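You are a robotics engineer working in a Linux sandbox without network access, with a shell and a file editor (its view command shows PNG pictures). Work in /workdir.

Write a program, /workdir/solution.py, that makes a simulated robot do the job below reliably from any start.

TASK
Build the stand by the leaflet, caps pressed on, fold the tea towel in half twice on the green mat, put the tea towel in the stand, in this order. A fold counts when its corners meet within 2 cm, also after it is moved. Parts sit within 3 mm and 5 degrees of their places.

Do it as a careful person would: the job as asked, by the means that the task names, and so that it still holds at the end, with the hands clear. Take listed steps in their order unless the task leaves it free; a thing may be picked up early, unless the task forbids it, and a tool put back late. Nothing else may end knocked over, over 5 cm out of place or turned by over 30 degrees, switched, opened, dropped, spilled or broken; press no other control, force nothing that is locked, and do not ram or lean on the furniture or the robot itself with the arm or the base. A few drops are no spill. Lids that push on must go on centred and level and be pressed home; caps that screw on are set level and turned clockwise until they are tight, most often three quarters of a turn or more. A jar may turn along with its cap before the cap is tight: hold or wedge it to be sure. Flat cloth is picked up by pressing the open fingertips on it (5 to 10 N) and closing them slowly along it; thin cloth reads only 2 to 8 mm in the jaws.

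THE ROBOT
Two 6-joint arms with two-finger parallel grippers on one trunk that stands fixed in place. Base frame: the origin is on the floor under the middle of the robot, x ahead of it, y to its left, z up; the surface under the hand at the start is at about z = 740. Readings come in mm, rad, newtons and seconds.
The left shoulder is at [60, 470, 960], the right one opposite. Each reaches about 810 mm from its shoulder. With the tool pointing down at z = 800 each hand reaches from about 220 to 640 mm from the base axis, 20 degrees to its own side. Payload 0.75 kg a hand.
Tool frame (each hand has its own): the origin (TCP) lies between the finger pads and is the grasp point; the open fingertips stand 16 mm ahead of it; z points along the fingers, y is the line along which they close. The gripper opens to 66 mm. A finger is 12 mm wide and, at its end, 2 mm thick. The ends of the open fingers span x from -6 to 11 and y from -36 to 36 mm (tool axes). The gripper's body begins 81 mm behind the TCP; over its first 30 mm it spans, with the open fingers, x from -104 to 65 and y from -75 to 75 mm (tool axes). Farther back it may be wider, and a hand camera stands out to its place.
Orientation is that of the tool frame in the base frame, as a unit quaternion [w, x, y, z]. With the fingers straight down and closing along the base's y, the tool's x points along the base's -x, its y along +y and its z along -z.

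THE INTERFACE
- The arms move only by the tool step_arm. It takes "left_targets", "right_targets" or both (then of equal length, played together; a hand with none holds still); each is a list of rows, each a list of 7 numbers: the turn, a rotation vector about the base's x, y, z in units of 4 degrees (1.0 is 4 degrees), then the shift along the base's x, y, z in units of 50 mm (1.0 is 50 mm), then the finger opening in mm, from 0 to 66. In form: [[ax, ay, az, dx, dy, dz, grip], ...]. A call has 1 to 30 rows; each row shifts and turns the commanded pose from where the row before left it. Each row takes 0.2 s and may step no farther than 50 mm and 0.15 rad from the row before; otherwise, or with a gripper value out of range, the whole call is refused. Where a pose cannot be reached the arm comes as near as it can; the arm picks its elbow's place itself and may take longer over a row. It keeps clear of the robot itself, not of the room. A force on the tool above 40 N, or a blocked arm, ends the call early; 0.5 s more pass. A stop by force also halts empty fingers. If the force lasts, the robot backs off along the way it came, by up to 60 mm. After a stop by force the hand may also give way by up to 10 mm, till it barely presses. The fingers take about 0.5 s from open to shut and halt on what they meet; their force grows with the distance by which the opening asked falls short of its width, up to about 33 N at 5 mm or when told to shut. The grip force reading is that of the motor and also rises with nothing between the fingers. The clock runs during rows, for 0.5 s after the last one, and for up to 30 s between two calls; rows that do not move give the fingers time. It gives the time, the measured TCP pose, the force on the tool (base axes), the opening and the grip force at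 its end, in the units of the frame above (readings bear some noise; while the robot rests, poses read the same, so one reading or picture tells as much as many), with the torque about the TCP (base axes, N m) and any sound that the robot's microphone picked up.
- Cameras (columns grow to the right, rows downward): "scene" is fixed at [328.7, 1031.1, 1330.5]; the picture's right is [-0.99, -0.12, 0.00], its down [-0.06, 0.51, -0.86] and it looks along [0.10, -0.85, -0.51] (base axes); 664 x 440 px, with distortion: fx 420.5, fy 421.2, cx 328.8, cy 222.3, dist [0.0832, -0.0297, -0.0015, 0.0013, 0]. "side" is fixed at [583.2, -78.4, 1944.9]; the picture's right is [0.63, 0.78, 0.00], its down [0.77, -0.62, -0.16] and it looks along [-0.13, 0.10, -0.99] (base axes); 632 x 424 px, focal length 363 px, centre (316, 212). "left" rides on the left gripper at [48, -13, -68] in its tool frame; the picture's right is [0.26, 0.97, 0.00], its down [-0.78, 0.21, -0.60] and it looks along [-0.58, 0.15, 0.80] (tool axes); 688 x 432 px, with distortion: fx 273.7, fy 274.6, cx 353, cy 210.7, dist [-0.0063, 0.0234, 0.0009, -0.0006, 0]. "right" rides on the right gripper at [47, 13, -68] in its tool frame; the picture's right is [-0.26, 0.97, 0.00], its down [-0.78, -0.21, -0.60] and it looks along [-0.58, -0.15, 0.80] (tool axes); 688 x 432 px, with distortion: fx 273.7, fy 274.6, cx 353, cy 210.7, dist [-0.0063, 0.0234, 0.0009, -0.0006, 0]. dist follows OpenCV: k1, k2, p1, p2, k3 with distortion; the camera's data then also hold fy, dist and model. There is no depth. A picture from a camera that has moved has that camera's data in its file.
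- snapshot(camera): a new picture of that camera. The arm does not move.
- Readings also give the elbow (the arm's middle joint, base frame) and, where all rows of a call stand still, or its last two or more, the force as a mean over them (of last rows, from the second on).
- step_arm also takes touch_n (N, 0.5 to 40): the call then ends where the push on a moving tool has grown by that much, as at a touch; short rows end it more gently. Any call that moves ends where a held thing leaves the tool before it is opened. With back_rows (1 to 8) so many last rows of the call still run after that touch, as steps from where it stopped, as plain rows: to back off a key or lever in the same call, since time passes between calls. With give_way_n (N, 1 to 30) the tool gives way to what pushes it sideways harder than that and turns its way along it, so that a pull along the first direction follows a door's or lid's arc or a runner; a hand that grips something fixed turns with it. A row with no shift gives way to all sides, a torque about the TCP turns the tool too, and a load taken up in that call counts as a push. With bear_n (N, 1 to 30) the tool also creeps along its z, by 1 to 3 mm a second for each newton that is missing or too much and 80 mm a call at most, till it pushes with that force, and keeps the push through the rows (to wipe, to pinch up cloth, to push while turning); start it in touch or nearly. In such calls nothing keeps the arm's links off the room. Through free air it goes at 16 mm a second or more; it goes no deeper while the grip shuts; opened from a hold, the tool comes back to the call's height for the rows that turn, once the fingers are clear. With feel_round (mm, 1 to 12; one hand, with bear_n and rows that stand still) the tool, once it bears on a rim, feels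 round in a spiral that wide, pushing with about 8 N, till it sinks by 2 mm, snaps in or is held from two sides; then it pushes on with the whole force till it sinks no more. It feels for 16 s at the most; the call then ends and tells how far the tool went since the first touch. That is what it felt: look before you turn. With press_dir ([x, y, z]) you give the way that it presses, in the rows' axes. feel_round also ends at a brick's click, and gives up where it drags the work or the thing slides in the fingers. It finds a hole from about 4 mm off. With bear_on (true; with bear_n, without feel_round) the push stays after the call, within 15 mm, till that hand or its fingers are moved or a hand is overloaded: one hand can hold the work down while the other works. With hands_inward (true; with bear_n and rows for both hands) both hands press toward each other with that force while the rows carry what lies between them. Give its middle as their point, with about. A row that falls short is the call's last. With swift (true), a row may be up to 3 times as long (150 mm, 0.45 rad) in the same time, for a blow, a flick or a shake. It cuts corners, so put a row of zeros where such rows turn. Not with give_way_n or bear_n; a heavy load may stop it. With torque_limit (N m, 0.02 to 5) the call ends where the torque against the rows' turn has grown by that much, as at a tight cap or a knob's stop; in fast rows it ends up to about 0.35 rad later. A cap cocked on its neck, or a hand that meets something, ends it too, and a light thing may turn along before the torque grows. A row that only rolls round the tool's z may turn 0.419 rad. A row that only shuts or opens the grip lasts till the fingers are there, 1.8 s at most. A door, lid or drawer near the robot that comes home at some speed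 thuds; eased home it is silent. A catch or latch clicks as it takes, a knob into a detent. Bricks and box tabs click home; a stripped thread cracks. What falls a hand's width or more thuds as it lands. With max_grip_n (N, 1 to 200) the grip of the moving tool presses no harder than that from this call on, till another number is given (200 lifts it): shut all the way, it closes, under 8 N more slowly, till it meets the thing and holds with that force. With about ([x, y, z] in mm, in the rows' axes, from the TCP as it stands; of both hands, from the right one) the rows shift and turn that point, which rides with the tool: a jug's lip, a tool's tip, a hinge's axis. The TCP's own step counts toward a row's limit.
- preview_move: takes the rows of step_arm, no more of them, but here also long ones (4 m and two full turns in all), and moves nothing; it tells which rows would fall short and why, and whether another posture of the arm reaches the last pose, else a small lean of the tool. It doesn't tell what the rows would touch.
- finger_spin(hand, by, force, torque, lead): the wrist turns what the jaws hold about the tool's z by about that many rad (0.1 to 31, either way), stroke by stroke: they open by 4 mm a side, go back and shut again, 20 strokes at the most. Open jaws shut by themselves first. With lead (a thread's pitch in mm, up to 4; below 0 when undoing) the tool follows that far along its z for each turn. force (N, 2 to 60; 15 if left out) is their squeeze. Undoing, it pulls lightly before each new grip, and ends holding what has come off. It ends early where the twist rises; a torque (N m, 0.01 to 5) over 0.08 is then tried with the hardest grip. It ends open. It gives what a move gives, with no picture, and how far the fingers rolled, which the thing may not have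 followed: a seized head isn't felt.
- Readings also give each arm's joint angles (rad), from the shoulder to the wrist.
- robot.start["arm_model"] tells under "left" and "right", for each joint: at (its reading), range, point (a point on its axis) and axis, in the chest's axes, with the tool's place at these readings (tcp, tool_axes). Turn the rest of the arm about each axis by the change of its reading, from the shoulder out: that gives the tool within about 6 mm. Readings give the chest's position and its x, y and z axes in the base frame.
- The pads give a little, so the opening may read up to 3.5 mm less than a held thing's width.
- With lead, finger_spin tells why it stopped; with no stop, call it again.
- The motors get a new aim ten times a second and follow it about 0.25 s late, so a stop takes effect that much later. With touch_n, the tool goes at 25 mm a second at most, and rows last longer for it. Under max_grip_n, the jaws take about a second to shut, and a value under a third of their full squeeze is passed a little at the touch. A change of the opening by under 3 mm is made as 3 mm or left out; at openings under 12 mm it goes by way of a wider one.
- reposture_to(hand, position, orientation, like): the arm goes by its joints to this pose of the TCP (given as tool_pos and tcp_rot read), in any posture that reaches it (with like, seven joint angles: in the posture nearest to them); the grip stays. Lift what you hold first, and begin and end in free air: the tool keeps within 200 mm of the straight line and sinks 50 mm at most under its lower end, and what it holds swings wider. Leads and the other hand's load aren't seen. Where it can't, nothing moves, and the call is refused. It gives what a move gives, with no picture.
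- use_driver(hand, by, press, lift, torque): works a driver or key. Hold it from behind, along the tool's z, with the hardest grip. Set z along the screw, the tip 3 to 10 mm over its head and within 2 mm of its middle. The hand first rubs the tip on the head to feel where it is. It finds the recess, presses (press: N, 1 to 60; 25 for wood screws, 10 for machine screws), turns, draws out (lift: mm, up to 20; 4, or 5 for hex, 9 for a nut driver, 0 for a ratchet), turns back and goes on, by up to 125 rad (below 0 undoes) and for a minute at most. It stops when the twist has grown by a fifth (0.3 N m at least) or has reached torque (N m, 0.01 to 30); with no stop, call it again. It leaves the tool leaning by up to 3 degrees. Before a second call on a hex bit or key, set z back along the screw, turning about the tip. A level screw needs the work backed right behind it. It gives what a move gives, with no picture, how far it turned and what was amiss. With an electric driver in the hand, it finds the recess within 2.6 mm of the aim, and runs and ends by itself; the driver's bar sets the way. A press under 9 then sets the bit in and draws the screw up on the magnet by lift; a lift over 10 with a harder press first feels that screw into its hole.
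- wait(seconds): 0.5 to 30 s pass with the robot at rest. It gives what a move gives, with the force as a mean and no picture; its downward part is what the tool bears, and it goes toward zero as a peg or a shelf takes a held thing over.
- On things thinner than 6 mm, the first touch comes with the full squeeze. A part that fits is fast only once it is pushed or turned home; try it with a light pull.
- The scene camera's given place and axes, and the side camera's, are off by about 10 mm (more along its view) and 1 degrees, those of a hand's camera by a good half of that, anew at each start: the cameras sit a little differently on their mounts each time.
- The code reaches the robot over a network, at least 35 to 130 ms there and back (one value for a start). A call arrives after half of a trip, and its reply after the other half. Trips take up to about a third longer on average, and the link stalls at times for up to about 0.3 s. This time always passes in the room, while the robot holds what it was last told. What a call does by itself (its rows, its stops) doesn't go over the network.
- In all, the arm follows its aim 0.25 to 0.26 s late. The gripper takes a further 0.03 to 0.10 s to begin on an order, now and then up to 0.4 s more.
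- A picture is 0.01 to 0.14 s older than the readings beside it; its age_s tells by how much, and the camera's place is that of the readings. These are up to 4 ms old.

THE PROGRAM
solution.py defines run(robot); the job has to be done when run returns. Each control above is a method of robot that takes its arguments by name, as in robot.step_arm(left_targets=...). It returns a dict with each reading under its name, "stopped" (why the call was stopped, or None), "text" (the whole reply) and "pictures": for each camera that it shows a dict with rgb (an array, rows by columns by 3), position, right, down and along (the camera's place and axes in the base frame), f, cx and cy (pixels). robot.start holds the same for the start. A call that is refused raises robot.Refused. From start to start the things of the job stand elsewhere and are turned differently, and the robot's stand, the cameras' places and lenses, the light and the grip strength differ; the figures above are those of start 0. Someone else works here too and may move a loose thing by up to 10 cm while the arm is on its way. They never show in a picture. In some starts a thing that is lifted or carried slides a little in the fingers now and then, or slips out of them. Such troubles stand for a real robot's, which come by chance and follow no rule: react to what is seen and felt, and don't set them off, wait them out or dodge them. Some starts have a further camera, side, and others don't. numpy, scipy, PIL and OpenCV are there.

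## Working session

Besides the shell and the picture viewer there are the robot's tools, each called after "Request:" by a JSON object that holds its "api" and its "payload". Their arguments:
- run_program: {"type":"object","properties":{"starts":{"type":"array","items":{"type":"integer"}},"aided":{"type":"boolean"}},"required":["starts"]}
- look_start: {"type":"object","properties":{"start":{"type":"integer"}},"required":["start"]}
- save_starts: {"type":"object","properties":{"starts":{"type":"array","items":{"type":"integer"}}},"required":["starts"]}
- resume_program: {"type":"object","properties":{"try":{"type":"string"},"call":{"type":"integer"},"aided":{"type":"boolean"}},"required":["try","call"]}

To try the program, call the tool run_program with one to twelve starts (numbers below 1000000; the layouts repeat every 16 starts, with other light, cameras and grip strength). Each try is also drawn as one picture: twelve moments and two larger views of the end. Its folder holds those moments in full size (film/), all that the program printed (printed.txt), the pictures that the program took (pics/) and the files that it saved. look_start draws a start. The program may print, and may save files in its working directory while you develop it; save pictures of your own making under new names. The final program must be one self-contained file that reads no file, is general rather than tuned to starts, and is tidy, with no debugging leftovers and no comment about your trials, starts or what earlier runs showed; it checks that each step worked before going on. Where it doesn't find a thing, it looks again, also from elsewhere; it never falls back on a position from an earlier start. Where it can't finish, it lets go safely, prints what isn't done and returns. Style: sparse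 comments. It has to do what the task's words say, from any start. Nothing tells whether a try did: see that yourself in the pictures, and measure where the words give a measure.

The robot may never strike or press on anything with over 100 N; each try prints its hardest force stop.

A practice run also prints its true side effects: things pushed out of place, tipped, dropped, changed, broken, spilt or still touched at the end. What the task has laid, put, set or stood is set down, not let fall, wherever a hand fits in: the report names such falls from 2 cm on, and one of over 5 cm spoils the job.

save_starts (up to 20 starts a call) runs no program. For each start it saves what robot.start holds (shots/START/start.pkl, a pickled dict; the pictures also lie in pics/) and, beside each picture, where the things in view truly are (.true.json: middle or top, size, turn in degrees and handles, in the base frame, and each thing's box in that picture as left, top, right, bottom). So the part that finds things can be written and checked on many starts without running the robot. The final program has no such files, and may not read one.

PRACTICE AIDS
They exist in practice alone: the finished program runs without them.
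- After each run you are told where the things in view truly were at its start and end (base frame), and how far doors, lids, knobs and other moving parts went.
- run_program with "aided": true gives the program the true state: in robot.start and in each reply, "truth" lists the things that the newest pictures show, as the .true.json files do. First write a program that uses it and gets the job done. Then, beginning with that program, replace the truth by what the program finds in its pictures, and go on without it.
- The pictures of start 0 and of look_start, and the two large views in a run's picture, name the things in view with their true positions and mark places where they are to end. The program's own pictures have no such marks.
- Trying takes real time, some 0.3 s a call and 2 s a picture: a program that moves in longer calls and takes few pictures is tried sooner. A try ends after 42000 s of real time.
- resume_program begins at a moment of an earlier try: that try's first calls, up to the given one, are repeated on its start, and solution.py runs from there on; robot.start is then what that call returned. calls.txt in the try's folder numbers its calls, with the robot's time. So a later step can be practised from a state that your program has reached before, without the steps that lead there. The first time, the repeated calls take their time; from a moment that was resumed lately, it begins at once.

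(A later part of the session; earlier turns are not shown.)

Request:
{"api": "run_program", "payload": {"starts": [0,16]}}

```text
start 0: the program ran to its end; ended at 289 s after 286 calls; force stops 0; side effects: none; picture: runs/004_start0/film.png
truly, at the start (base frame, mm): stand middle [499.0, -344.0, 779.0], turned -98.0 degrees; long slat middle [328.0, 432.0, 754.0], turned -87.0 degrees; long slat middle [371.0, 435.0, 754.0], turned -87.0 degrees; long slat middle [414.0, 437.0, 754.0], turned -87.0 degrees; long slat middle [457.0, 440.0, 754.0], turned -87.0 degrees; short slat middle [497.0, 482.0, 754.0], turned -87.0 degrees; short slat middle [540.0, 484.0, 754.0], turned -87.0 degrees; short slat middle [583.0, 486.0, 754.0], turned -87.0 degrees; short slat middle [628.0, 520.0, 754.0], turned 86.0 degrees; price board middle [499.0, -344.0, 778.0], turned -98.0 degrees; dowel cap middle [514.0, 295.0, 758.0], turned -160.0 degrees; dowel cap middle [628.0, 310.0, 758.0], turned -46.0 degrees; tea towel middle [433.0, 32.0, 741.0], its own corners [[327.0, 261.0, 741.0], [262.0, -134.0, 733.0], [532.0, -190.0, 741.0], [599.0, 205.0, 741.0]], 100% lying open; green mat top [485.0, 30.0, 740.0], turned -90.0 degrees; stand top [499.0, -344.0, 752.0], turned -98.0 degrees
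truly, at the end (base frame, mm): stand middle [499.0, -344.0, 779.0], turned -98.0 degrees; long slat middle [328.0, 432.0, 754.0], turned -87.0 degrees; long slat middle [371.0, 435.0, 754.0], turned -87.0 degrees; long slat middle [414.0, 437.0, 754.0], turned -87.0 degrees; long slat middle [457.0, 440.0, 754.0], turned -87.0 degrees; short slat middle [497.0, 482.0, 754.0], turned -87.0 degrees; short slat middle [540.0, 484.0, 754.0], turned -87.0 degrees; short slat middle [583.0, 486.0, 754.0], turned -87.0 degrees; short slat middle [628.0, 520.0, 754.0], turned 86.0 degrees; price board middle [499.0, -344.0, 778.0], turned -98.0 degrees; dowel cap middle [514.0, 295.0, 758.0], turned -160.0 degrees; dowel cap middle [628.0, 310.0, 758.0], turned -46.0 degrees; tea towel middle [433.0, 32.0, 741.0], its own corners [[327.0, 261.0, 741.0], [262.0, -134.0, 733.0], [532.0, -190.0, 741.0], [599.0, 205.0, 741.0]], 100% lying open; green mat top [485.0, 30.0, 740.0], turned -90.0 degrees; stand top [499.0, -344.0, 752.0], turned -98.0 degrees; slat board middle [478.0, 441.0, 744.0], turned -87.0 degrees

start 16: the program ran to its end; ended at 282 s after 286 calls; force stops 0; side effects: none; picture: runs/004_start16/film.png
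truly, at the start (base frame, mm): stand middle [499.0, -344.0, 779.0], turned -98.0 degrees; long slat middle [328.0, 432.0, 754.0], turned -87.0 degrees; long slat middle [371.0, 435.0, 754.0], turned -87.0 degrees; long slat middle [414.0, 437.0, 754.0], turned -87.0 degrees; long slat middle [457.0, 440.0, 754.0], turned -87.0 degrees; short slat middle [497.0, 482.0, 754.0], turned -87.0 degrees; short slat middle [540.0, 484.0, 754.0], turned -87.0 degrees; short slat middle [583.0, 486.0, 754.0], turned -87.0 degrees; short slat middle [628.0, 520.0, 754.0], turned 86.0 degrees; price board middle [499.0, -344.0, 778.0], turned -98.0 degrees; dowel cap middle [514.0, 295.0, 758.0], turned -160.0 degrees; dowel cap middle [628.0, 310.0, 758.0], turned -46.0 degrees; tea towel middle [433.0, 32.0, 741.0], its own corners [[327.0, 261.0, 741.0], [262.0, -134.0, 733.0], [532.0, -190.0, 741.0], [599.0, 205.0, 741.0]], 100% lying open; green mat top [485.0, 30.0, 740.0], turned -90.0 degrees; stand top [499.0, -344.0, 752.0], turned -98.0 degrees
truly, at the end (base frame, mm): stand middle [499.0, -344.0, 779.0], turned -98.0 degrees; long slat middle [328.0, 432.0, 754.0], turned -87.0 degrees; long slat middle [371.0, 435.0, 754.0], turned -87.0 degrees; long slat middle [414.0, 437.0, 754.0], turned -87.0 degrees; long slat middle [457.0, 440.0, 754.0], turned -87.0 degrees; short slat middle [497.0, 482.0, 754.0], turned -87.0 degrees; short slat middle [540.0, 484.0, 754.0], turned -87.0 degrees; short slat middle [583.0, 486.0, 754.0], turned -87.0 degrees; short slat middle [628.0, 520.0, 754.0], turned 86.0 degrees; price board middle [499.0, -344.0, 778.0], turned -98.0 degrees; dowel cap middle [514.0, 295.0, 758.0], turned -160.0 degrees; dowel cap middle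 [628.0, 310.0, 758.0], turned -46.0 degrees; tea towel middle [433.0, 32.0, 741.0], its own corners [[327.0, 261.0, 741.0], [262.0, -134.0, 733.0], [532.0, -190.0, 741.0], [599.0, 205.0, 741.0]], 100% lying open; green mat top [485.0, 30.0, 740.0], turned -90.0 degrees; stand top [499.0, -344.0, 752.0], turned -98.0 degrees; slat board middle [478.0, 441.0, 744.0], turned -87.0 degrees
```

```bash
cd /workdir; df -h . | tail -1; cat > dev/an1.py <<'E'
import sys,pickle; sys.path.insert(0,'dev')
from kin import *
from PIL import Image
import cv2
def posef(r,h):
    q=r[h+'_tcp_rot']; return np.array(r[h+'_tool_pos']),Rot.from_quat([q[1],q[2],q[3],q[0]]).as_matrix()
def plot(panels,fn,W=330,H=230,cols=4):
    rows=(len(panels)+cols-1)//cols
    im=np.full((rows*H,cols*W,3),255,np.uint8)
    for i,(t,series) in enumerate(panels):
        ox,oy=(i%cols)*W,(i//cols)*H
        X=np.concatenate([s[0] for s in series]);Y=np.concatenate([s[1] for s in series])
        x0,x1,y0,y1=X.min(),X.max()+1e-9,Y.min(),Y.max()+1e-9
        f=lambda x,y:(int(ox+40+(x-x0)/(x1-x0)*(W-50)),int(oy+H-20-(y-y0)/(y1-y0)*(H-40)))
        if y0<0<y1: cv2.line(im,f(x0,0),f(x1,0),(200,200,200))
        for s,c in zip(series,[(255,0,0),(0,0,255),(0,160,0),(0,0,0),(200,0,200)]):
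            for x,y in zip(*s): cv2.circle(im,f(x,y),2,c,-1)
        for tx,pos in [(t,(ox+60,oy+12)),('%.2f'%y1,(ox,oy+25)),('%.2f'%y0,(ox,oy+H-22)),('%.2f'%x0,(ox+35,oy+H-5)),('%.2f'%x1,(ox+W-50,oy+H-5))]:
            cv2.putText(im,tx,pos,0,0.4,(0,0,0))
    cv2.imwrite(fn,im)
if __name__=='__main__':
  P=[]
  for run in ('runs/004_start0','runs/004_start16'):
    L=pickle.load(open(run+'/log.pkl','rb'))
    h='left' if run[-1]=='0' else 'right'
    prev=None;D=[]
    for e in L:
        if e[0]=='snap': continue
        qc=ik(h,*e[2][h]); qm=joints(e[1],h)
        if prev is not None and e[0]=='wait': print('wait',np.round(np.degrees(qm-prev[1]),2)) if np.abs(qc-prev[0]).max()<1e-6 else 0
        if prev is not None and np.abs(qc-prev[0]).max()>1e-6: D.append((qc-prev[0],qm-qc,qm,qm-prev[1]))
        prev=(qc,qm)
    D=np.degrees(np.array(D))
    for j in range(6):
        big=np.abs(D[:,0]).max(1)>4
        P.append((f'{h} j{j} err vs step',[(np.clip(D[big,0,j],-10,10),D[big,1,j]),(D[~big,0,j],D[~big,1,j])]))
  plot(P,'view/a.png',cols=4)
E
python3 dev/an1.py
```

```text
/dev/vda        252G  1.7G   80G   3% /
wait [0. 0. 0. 0. 0. 0.]
wait [0. 0. 0. 0. 0. 0.]
wait [0.11 0.   0.   0.   0.   0.  ]
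wait [0. 0. 0. 0. 0. 0.]
wait [ 0.   -0.11  0.11  0.    0.    0.17]
wait [ 0.    0.    0.   -0.11  0.    0.11]
wait [0. 0. 0. 0. 0. 0.]
wait [0. 0. 0. 0. 0. 0.]
wait [0. 0. 0. 0. 0. 0.]
wait [0. 0. 0. 0. 0. 0.]
wait [0. 0. 0. 0. 0. 0.]
wait [0. 0. 0. 0. 0. 0.]
wait [0. 0. 0. 0. 0. 0.]
wait [0. 0. 0. 0. 0. 0.]
wait [0. 0. 0. 0. 0. 0.]
wait [0. 0. 0. 0. 0. 0.]
wait [0. 0. 0. 0. 0. 0.]
wait [0. 0. 0. 0. 0. 0.]
wait [0.   0.   0.   0.   0.11 0.  ]
wait [-0.06  0.    0.    0.    0.    0.  ]
wait [0. 0. 0. 0. 0. 0.]
wait [0.   0.   0.   0.   0.11 0.  ]
wait [0.   0.11 0.   0.   0.11 0.11]
wait [0. 0. 0. 0. 0. 0.]
```

View /workdir/view/a.png

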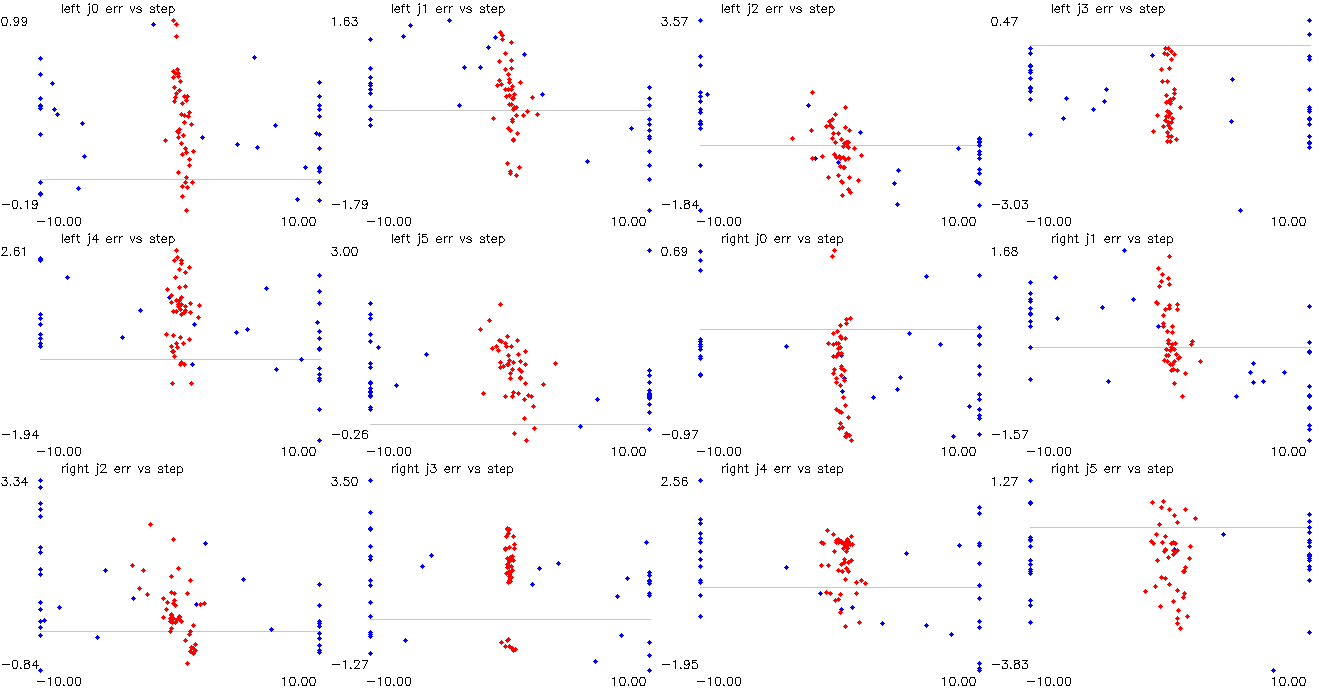

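```bash
cd /workdir; cat > dev/e4.py <<'E'
def run(robot):
    b = Bot(robot)
    h = 'right'
    p0 = np.array([480., -250, 900]); 
    qq = Rot.from_matrix(DOWN).as_quat()
    b.r = robot.reposture_to(hand=h, position=list(p0), orientation=[qq[3], *qq[:3]])
    b.cmd[h] = (p0, DOWN); b.keep(b.r, 'rep'); b.say(b.r['text'])
    q0 = ik(h, p0, DOWN)
    for j in range(6):
        seq = list(np.arange(0, 3.1, 0.3)) + list(np.arange(2.7, -3.1, -0.3)) + list(np.arange(-2.7, 0.1, 0.3))
        for a in seq:
            q = q0.copy(); q[j] += np.radians(a)
            b.go(h, *fk(h, q)); b.log[-1] = (f'j{j}',) + b.log[-1][1:]
    for k, z in enumerate(list(range(900, 830, -3)) + list(range(830, 900, 3))):
        b.go(h, (480, -250, z), DOWN); b.log[-1] = ('z',) + b.log[-1][1:]
    b.save()
E
cat dev/kin.py dev/base0.py dev/e4.py > solution.py
cat > dev/ba.py <<'E'
import sys,pickle; sys.path.insert(0,'dev')
from kin import *
import cv2
from scipy.optimize import least_squares
from scipy.sparse import lil_matrix
def camR(p):
    M=np.array([p['right'],p['down'],p['along']]).T
    return Rot.from_matrix(M).as_matrix()
def Kof(p): return np.array([[p['f'],0,p['cx']],[0,p.get('fy',p['f']),p['cy']],[0,0,1]])
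run=sys.argv[1]
L=[e for e in pickle.load(open(run+'/log.pkl','rb')) if e[0]=='snap' and e[2]!='grip']
sift=cv2.SIFT_create(1500,contrastThreshold=0.02)
F=[]
for e in L:
    p=e[3]; g=cv2.cvtColor(p['rgb'],cv2.COLOR_RGB2GRAY)
    n=lambda uv: cv2.undistortPoints(np.array(uv,float).reshape(-1,1,2),Kof(p),np.array(p['dist']))[:,0]
    # rectify onto the table with the read pose
    C,R=np.array(p['position']),camR(p)
    xs,ys=np.meshgrid(np.arange(200,700,0.8),np.arange(-260,330,0.8))
    P=(np.stack([xs,ys,xs*0+741],-1)-C)@R
    ok=P[...,2]>10
    uv=cv2.projectPoints(np.where(ok[...,None],P,[0,0,1]).reshape(-1,3),np.zeros(3),np.zeros(3),Kof(p),np.array(p['dist']))[0].reshape(xs.shape+(2,)).astype(np.float32)
    o=cv2.remap(g,uv,None,cv2.INTER_CUBIC)
    m=cv2.remap(cv2.erode((p['rgb'].max(2)>70).astype(np.uint8),np.ones((9,9))),uv,None,cv2.INTER_NEAREST)*ok*(np.abs(P[...,0]/P[...,2])<1.3)*(np.abs(P[...,1]/P[...,2])<0.8)
    m=cv2.erode(m.astype(np.uint8),np.ones((9,9)))
    k,d=sift.detectAndCompute(o,m)
    xy=np.array([a.pt for a in k])*0.8+[200,-260]
    Pc=(np.c_[xy,xy[:,0]*0+741]-C)@R
    F.append((xy,d,Pc[:,:2]/Pc[:,2:],C,R))
bf=cv2.BFMatcher()
obs=[]
for i in range(len(F)):
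    for j in range(i):
        ms=[m for m,n in bf.knnMatch(F[i][1],F[j][1],k=2) if m.distance<0.75*n.distance]
        if len(ms)<15: continue
        a=np.array([m.queryIdx for m in ms]);c=np.array([m.trainIdx for m in ms])
        H,inl=cv2.findHomography(F[i][0][a],F[j][0][c],cv2.RANSAC,1.5)
        if H is None or inl.sum()<15: continue
        s=np.flatnonzero(inl[:,0]); s=np.random.permutation(s)[:25]
        obs+= [(i,j,*F[i][2][a[t]],*F[j][2][c[t]]) for t in s]
obs=np.array(obs); I=obs[:,0].astype(int);Jx=obs[:,1].astype(int); print(len(obs),np.bincount(np.r_[I,Jx],minlength=len(F)).min())
C0=np.array([f[3] for f in F]);R0=np.array([f[4] for f in F])
def poses(x):
    x=x.reshape(-1,6); return C0+x[:,:3],Rot.from_rotvec(x[:,3:]).as_matrix()@R0
def res(x):
    C,R=poses(x)
    v=np.einsum('nij,nj->ni',R[I],np.c_[obs[:,2:4],np.ones(len(obs))]); X=C[I]+v*((741-C[I,2])/v[:,2])[:,None]
    w=np.einsum('nji,nj->ni',R[Jx],X-C[Jx])
    x=x.reshape(-1,6)
    return np.r_[((w[:,:2]/w[:,2:]-obs[:,4:6])*274).ravel(),(x*([.02]*3+[2]*3)).ravel()]
S=lil_matrix((2*len(obs)+6*len(F),6*len(F)),dtype=int)
for k in range(6):
    for r in range(2):
        S[2*np.arange(len(obs))+r,6*I+k]=1;S[2*np.arange(len(obs))+r,6*Jx+k]=1
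S[2*len(obs)+np.arange(6*len(F)),np.arange(6*len(F))]=1
x=np.zeros(6*len(F))
from scipy.optimize._numdiff import approx_derivative
import scipy.sparse as sp
for it in range(15):
    r=res(x); w=1/np.sqrt(1+(r/(0.5 if it>4 else 20))**2); w[2*len(obs):]=1
    A=sp.diags(w)@approx_derivative(res,x,sparsity=S,method='2-point',abs_step=1e-6)
    x-=np.linalg.solve((A.T@A).toarray(),A.T@(w*r))
print('med px',np.median(np.abs(res(x)[:2*len(obs)])))
C,R=poses(x)
pickle.dump([(e[1],{k:v for k,v in e[3].items()},e[4],C[i],R[i],np.sum((I==i)|(Jx==i))) for i,e in enumerate(L)],open(run+'/ba.pkl','wb'))
for i in range(0,len(F),6): print(L[i][1],x[6*i:6*i+3].round(1),np.degrees(x[6*i+3:6*i+6]).round(1))
E
timeout 500 python3 dev/ba.py runs/004_start0
```

```text
75098 15
med px 0.15585357189294863
left [ 0.3 -1.9  6.1] [-1.6 -0.7  0.3]
left [-2.6 -0.4  6. ] [-1.3 -0.7  0.1]
left [-5.3 -2.1  1.1] [-1.2  0.4 -0.7]
left [-3.9 -3.5  1.1] [-1.1  0.9 -0.9]
left [-0.3  1.9  7.3] [-1.3 -1.1  0.5]
left [-7.2 -4.   0.7] [-1.3  0.3 -0.7]
left [-1.7 -3.5  2.6] [-1.8  0.6 -0.6]
right [ 3.1  6.  -6.9] [-0.1 -1.9  0.5]
right [ 2.6  8.2 -5.8] [ 0.1 -1.9  0.1]
right [ 3.1 -0.8 -4.9] [-0.8 -1.6  0.9]
right [ 4.1 -1.  -5.9] [-0.8 -1.8  0.9]
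right [ 4.9  5.9 -5.2] [-0.3 -2.   0.6]
right [ 2.  -2.8 -7.5] [-0.5 -1.9  1.1]
right [ 2.4  5.4 -5.1] [-0.2 -2.   0.6]
```

Request:
{"api": "run_program", "payload": {"starts": [0]}}

```text
start 0: the program ran to its end; ended at 234 s after 295 calls; force stops 0; side effects: none; picture: runs/005_start0/film.png
truly, at the start (base frame, mm): stand middle [499.0, -344.0, 779.0], turned -98.0 degrees; long slat middle [328.0, 432.0, 754.0], turned -87.0 degrees; long slat middle [371.0, 435.0, 754.0], turned -87.0 degrees; long slat middle [414.0, 437.0, 754.0], turned -87.0 degrees; long slat middle [457.0, 440.0, 754.0], turned -87.0 degrees; short slat middle [497.0, 482.0, 754.0], turned -87.0 degrees; short slat middle [540.0, 484.0, 754.0], turned -87.0 degrees; short slat middle [583.0, 486.0, 754.0], turned -87.0 degrees; short slat middle [628.0, 520.0, 754.0], turned 86.0 degrees; price board middle [499.0, -344.0, 778.0], turned -98.0 degrees; dowel cap middle [514.0, 295.0, 758.0], turned -160.0 degrees; dowel cap middle [628.0, 310.0, 758.0], turned -46.0 degrees; tea towel middle [433.0, 32.0, 741.0], its own corners [[327.0, 261.0, 741.0], [262.0, -134.0, 733.0], [532.0, -190.0, 741.0], [599.0, 205.0, 741.0]], 100% lying open; green mat top [485.0, 30.0, 740.0], turned -90.0 degrees; stand top [499.0, -344.0, 752.0], turned -98.0 degrees
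truly, at the end (base frame, mm): stand middle [499.0, -344.0, 779.0], turned -98.0 degrees; long slat middle [328.0, 432.0, 754.0], turned -87.0 degrees; long slat middle [371.0, 435.0, 754.0], turned -87.0 degrees; long slat middle [414.0, 437.0, 754.0], turned -87.0 degrees; long slat middle [457.0, 440.0, 754.0], turned -87.0 degrees; short slat middle [497.0, 482.0, 754.0], turned -87.0 degrees; short slat middle [540.0, 484.0, 754.0], turned -87.0 degrees; short slat middle [583.0, 486.0, 754.0], turned -87.0 degrees; short slat middle [628.0, 520.0, 754.0], turned 86.0 degrees; price board middle [499.0, -344.0, 778.0], turned -98.0 degrees; dowel cap middle [514.0, 295.0, 758.0], turned -160.0 degrees; dowel cap middle [628.0, 310.0, 758.0], turned -46.0 degrees; tea towel middle [433.0, 32.0, 741.0], its own corners [[327.0, 261.0, 741.0], [262.0, -134.0, 733.0], [532.0, -190.0, 741.0], [599.0, 205.0, 741.0]], 100% lying open; green mat top [485.0, 30.0, 740.0], turned -90.0 degrees; stand top [499.0, -344.0, 752.0], turned -98.0 degrees; stand leaflet middle [787.0, 54.0, 873.0], turned -96.0 degrees
```

```bash
cd /workdir; head -22 runs/005_start0/log.txt | grep -v left_ | cut -c1-200; cat > dev/an2.py <<'E'
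import sys,pickle; sys.path.insert(0,'dev')
from an1 import *
L=pickle.load(open('runs/005_start0/log.pkl','rb')); h='right'
P=[]
for j in range(6):
    E=[e for e in L if e[0]==f'j{j}']
    qc=np.degrees([ik(h,*e[2][h]) for e in E]); qm=np.degrees([joints(e[1],h) for e in E])
    q0=qc[0,j]
    P.append((f'j{j} meas vs cmd',[(qc[:11,j]-q0,qm[:11,j]-q0),(qc[11:31,j]-q0,qm[11:31,j]-q0),(qc[31:,j]-q0,qm[31:,j]-q0)]))
E=[e for e in L if e[0]=='z']
c=np.array([e[2][h][0] for e in E]); m=np.array([e[1][h+'_tool_pos'] for e in E]); F=np.array([e[1][h+'_contact_force'] for e in E])
n=24
P.append(('z err (blue dn), x err (green dn)',[(c[:n,2],(m-c)[:n,2]),(c[n:,2],(m-c)[n:,2]),(c[:n,2],(m-c)[:n,0]),(c[n:,2],(m-c)[n:,0])]))
P.append(('Fz, Fx',[(c[:n,2],F[:n,2]),(c[n:,2],F[n:,2]),(c[:n,2],F[:n,0]),(c[n:,2],F[n:,0])]))
plot(P,'view/a.png')
E
python3 dev/an2.py; timeout 500 python3 dev/ba.py runs/004_start16 | head -2
```

```text
clock: 1.4
right_tool_pos: [479.2, -251.2, 896.2]
right_tcp_rot: [-0.004, 0.003, 1.0, -0.003]
right_contact_force: [0.8, 0.3, 1.5]
right_moment: [-0.04, -0.02, -0.07]
right_grip_width: 65.9
right_grasp_force: 0.1
right_joint angles: [0.482, 0.485, 0.0, 1.431, -0.002, 1.236, 0.489]
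right_elbow: [230.8, -381.1, 1198.1]
chest position: [0.1, 0.1, 960.1]
chest axes: [[1.0, 0.0, 0.0], [0.0, 1.0, 0.0], [0.0, 0.0, 1.0]]
right t 2.2 cmd [ 480. -250.  900.] err [-1.3 -1.2 -4.6] [-0.3  0.5 -0.3] F [0.3, 0.4, 1.2] g 65.9 0.1  
right t 3.0 cmd [ 478.8 -247.8  900. ] err [-0.2 -2.6 -5.5] [-0.2  0.6 -0.5] F [-0.2, 0.4, 1.0] g 65.9 0.0  
right t 3.8 cmd [ 477.7 -245.6  900. ] err [-1.3 -3.8 -5.5] [-0.3  1.  -0.5] F [-2.2, -1.4, 1.2] g 65.9 0.1  
73406 122
med px 0.1839022675055333
```

View /workdir/view/a.png

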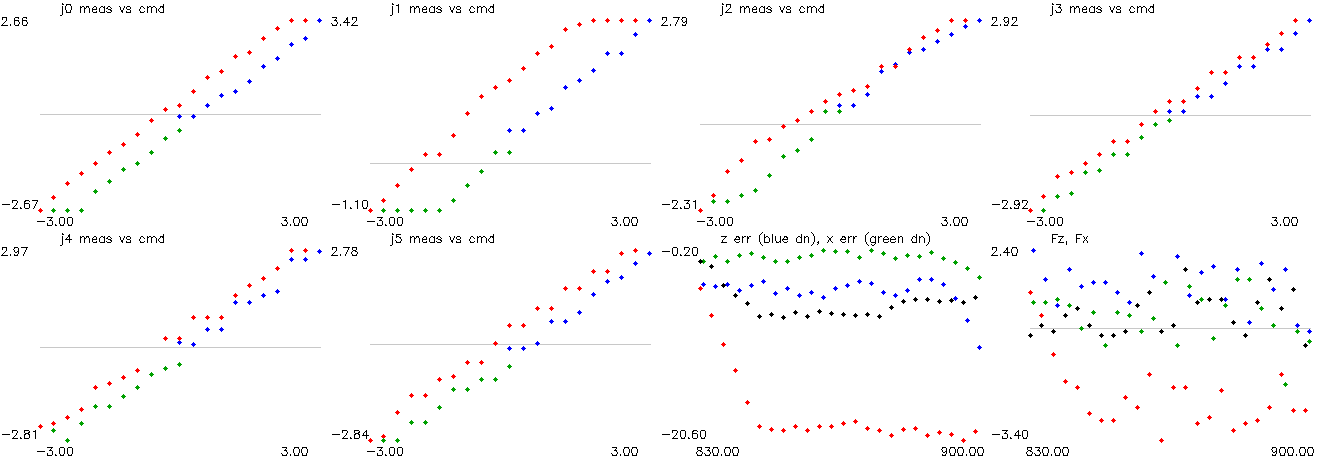

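```bash
cd /workdir
cat > dev/an3.py <<'E'
import sys,pickle; sys.path.insert(0,'dev')
from an1 import *
from scipy.optimize import least_squares
def camR(p): return Rot.from_matrix(np.array([p['right'],p['down'],p['along']]).T).as_matrix()
P=[]
for run in ('runs/004_start0','runs/004_start16'):
    B=pickle.load(open(run+'/ba.pkl','rb'))
    D={}
    for h in SH:
        E=[e for e in B if e[0]==h and e[5]>300]
        # nominal mount
        ms=[]
        for e in E:
            p,R=posef(e[2],h); ms.append((R.T@(e[1]['position']-p),R.T@camR(e[1])))
        t=np.mean([m[0] for m in ms],0); Rm=Rot.from_matrix([m[1] for m in ms]).mean().as_matrix()
        print(h,'mount',t.round(2),np.std([m[0] for m in ms],0).round(2),Rm.T.round(4).tolist())
        Q=[]
        for e in E:
            R=camR(e[1])@Rm.T; p=e[1]['position']-R@t; Q.append(ik(h,p,R))
        D[h]=(E,np.array(Q),t,Rm)
    def grav(h,q):
        out=[]
        def U(q):
            R1=rz(q[0])@ry(q[1]);R2=R1@ry(q[2]);R=R2@rz(q[3])@ry(q[4])@rz(q[5])
            e=R1@UP; w=e+300*R2[:,2]
            return (0.8*e[2]*0.7+1.0*(e[2]+w[2])/2+0.9*(w+R@[-10,0,80])[2])/1000*9.81
        return -np.array([(U(q+1e-4*np.eye(6)[j])-U(q))/1e-4 for j in range(6)])
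    G={h:np.array([grav(h,q) for q in D[h][1]]) for h in SH}
    def model(x,h,i):
        k=0 if h=='left' else 1; y=x[4+18*k:4+18*k+18]
        E,Q,t,Rm=D[h]
        q=Q[i]+np.radians(y[:6]+y[12:18]*G[h][i])
        p,R=fk(h,q)
        return p+R@(t+y[6:9]),R@Rot.from_rotvec(np.radians(y[9:12])).as_matrix()@Rm,q
    def world(x,e):
        Rw=rz(np.radians(x[2])); c=np.array([450,30,741])
        return c+(1+x[3]/100)*Rw@(e[3]-c)+[x[0],x[1],0],Rw@e[4]
    def res(x):
        o=[]
        for h in SH:
            for i,e in enumerate(D[h][0]):
                C,R,_=model(x,h,i); Ct,Rt=world(x,e)
                o.append(np.r_[Ct-C,np.degrees(Rot.from_matrix(Rt@R.T).as_rotvec())*3.5])
        return np.r_[np.ravel(o),x[4:]*np.tile([.3]*6+[.3]*3+[2]*3+[.3]*6,2)]
    s=least_squares(res,np.zeros(40)); x=s.x
    print(run,'gauge',x[:4].round(2))
    r=res(x)[:-36].reshape(-1,6); print('rms',(r.std(0)/[1,1,1,3.5,3.5,3.5]).round(2))
    for k,h in enumerate(SH):
        y=x[4+18*k:22+18*k]; print(h,'off',y[:6].round(2),'mount',y[6:12].round(2),'flex',y[12:].round(2))
        E,Q,t,Rm=D[h]; dq=[];te=[]
        for i,e in enumerate(E):
            Ct,Rt=world(x,e); R=Rt@(Rot.from_rotvec(np.radians(y[9:12])).as_matrix()@Rm).T; p=Ct-R@(t+y[6:9])
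            dq.append(np.degrees(ik(h,p,R)-Q[i])); pr,Rr=fk(h,Q[i]); te.append(np.r_[p-pr,np.degrees(Rot.from_matrix(R@Rr.T).as_rotvec())])
        print('  tool err mean',np.mean(te,0).round(1),'sd',np.std(te,0).round(1))
        dq=np.array(dq); st=np.degrees(np.diff(Q,axis=0,prepend=Q[:1]))
        if run[-1]=='0':
          for j in range(6): P.append((f'{h} j{j} dq vs '+('step' if j in(0,5) else 'grav'),[(np.clip(st[:,j],-10,10) if j in (0,5) else G[h][:,j],dq[:,j])]))
plot(P,'view/a.png')
E
python3 dev/an3.py
```

```text
left mount [ 48.32 -12.3  -66.53] [0.4  0.31 0.21] [[0.2562, 0.9666, 0.0003], [-0.7762, 0.2059, -0.5959], [-0.5761, 0.1524, 0.803]]
right mount [ 46.73  13.28 -67.64] [0.33 0.26 0.23] [[-0.2563, 0.9666, -0.0005], [-0.7758, -0.2061, -0.5963], [-0.5765, -0.1525, 0.8027]]
runs/004_start0 gauge [ 6.31 -4.56 -0.36  0.01]
rms [0.68 0.44 0.85 0.1  0.12 0.07]
left off [ 0.49  0.22 -0.72 -1.69 -1.44  1.69] mount [-5.12 -2.08 -4.63  0.13  0.49  0.1 ] flex [ 0.    0.01  0.11 -0.79  0.14  0.89]
  tool err mean [ 4.8 -4.   0.2 -1.8 -0.5 -0.5] sd [1.9 1.3 2.2 0.4 0.7 0.6]
right off [-0.12  0.11 -0.05 -0.95 -1.04 -0.56] mount [-5.13 -3.26  4.43  0.54 -0.64  0.02] flex [-0.   -0.01  0.08 -0.29  0.06 -1.4 ]
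  tool err mean [ 3.9 -1.7 -1.6 -0.3 -1.2  0.6] sd [0.8 0.9 0.9 0.2 0.2 0.3]
left mount [ 48.38 -12.33 -66.51] [0.33 0.26 0.16] [[0.2557, 0.9668, 0.0011], [-0.7758, 0.2059, -0.5964], [-0.5768, 0.1517, 0.8027]]
right mount [ 46.77  13.22 -67.68] [0.23 0.23 0.21] [[-0.2566, 0.9665, 0.0005], [-0.7761, -0.2058, -0.596], [-0.576, -0.1533, 0.8029]]
runs/004_start16 gauge [ 6.46 -4.6  -0.86  0.13]
rms [0.59 0.54 0.89 0.14 0.12 0.08]
left off [ 0.46  0.34 -0.76 -1.66 -1.49  1.52] mount [-1.38  0.43 -0.15  0.04 -0.01  0.03] flex [-0.    0.    0.12 -0.9   0.12  0.79]
  tool err mean [ 4.8 -4.2 -0.2 -1.8 -0.5 -0.3] sd [2.  1.2 2.2 0.4 0.7 0.6]
right off [-0.08 -0.05  0.2  -0.96 -1.02 -0.66] mount [ 3.26 -1.68  1.88  0.67  0.56  0.03] flex [ 0.    0.    0.04 -0.13  0.16 -1.33]
  tool err mean [ 3.5 -1.7 -1.3 -0.4 -1.2  0.7] sd [0.6 1.  0.9 0.2 0.2 0.3]
```

View /workdir/view/a.png

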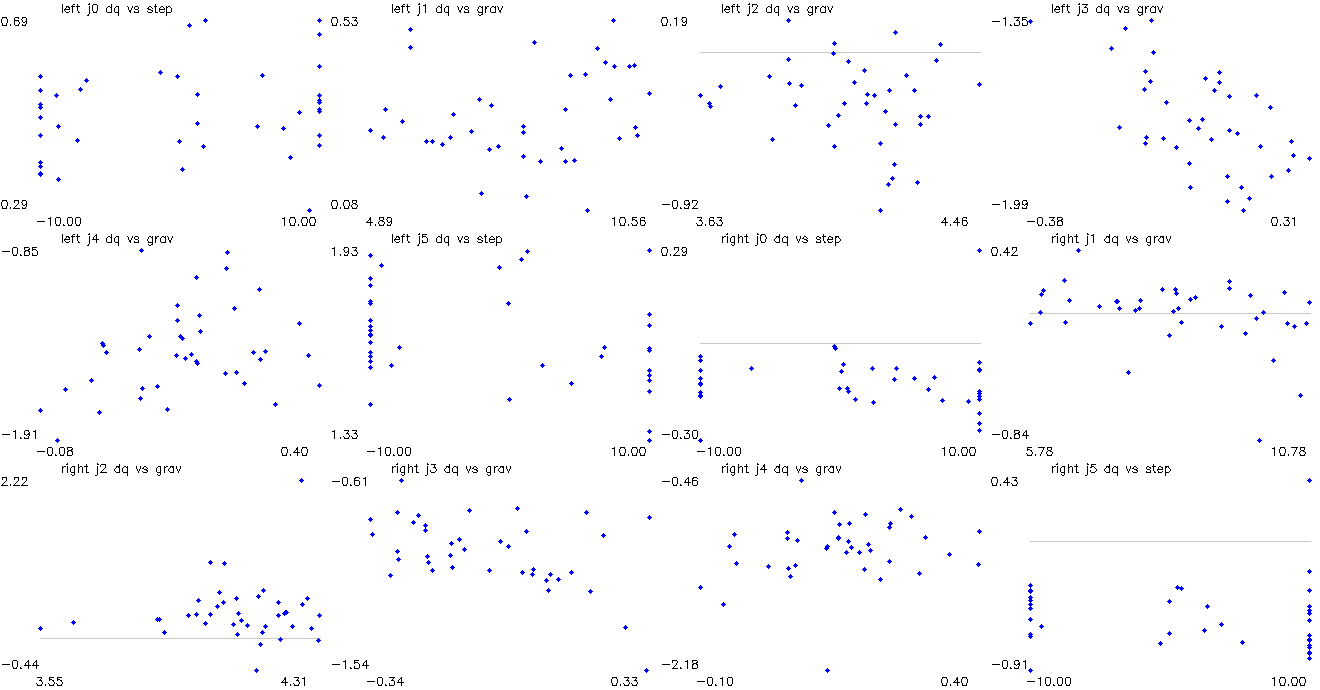

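```bash
cd /workdir
python3 -c "
import cv2,numpy as np,pickle
L=[e for e in pickle.load(open('runs/004_start16/log.pkl','rb')) if e[0]=='snap' and e[2]=='grip' and e[1]=='right']
print([e[4]['right_grip_width'] for e in L])
a=[(255*(e[3]['rgb'][:,:,::-1]/255.)**0.6).astype(np.uint8) for e in L]
a=[a[i] for i in (4,1,2,3)]
for im in a:
    for x in range(0,688,100): cv2.line(im,(x,0),(x,6),(0,255,255)); cv2.line(im,(x,425),(x,431),(0,255,255))
    for y in range(0,432,100): cv2.line(im,(0,y),(6,y),(0,255,255))
cv2.imwrite('/workdir/view/a.png',np.vstack([np.hstack(a[i:i+2]) for i in (0,2)]))
"
```

```text
[50.0, 35.0, 18.1, 0.0, 65.9]
```

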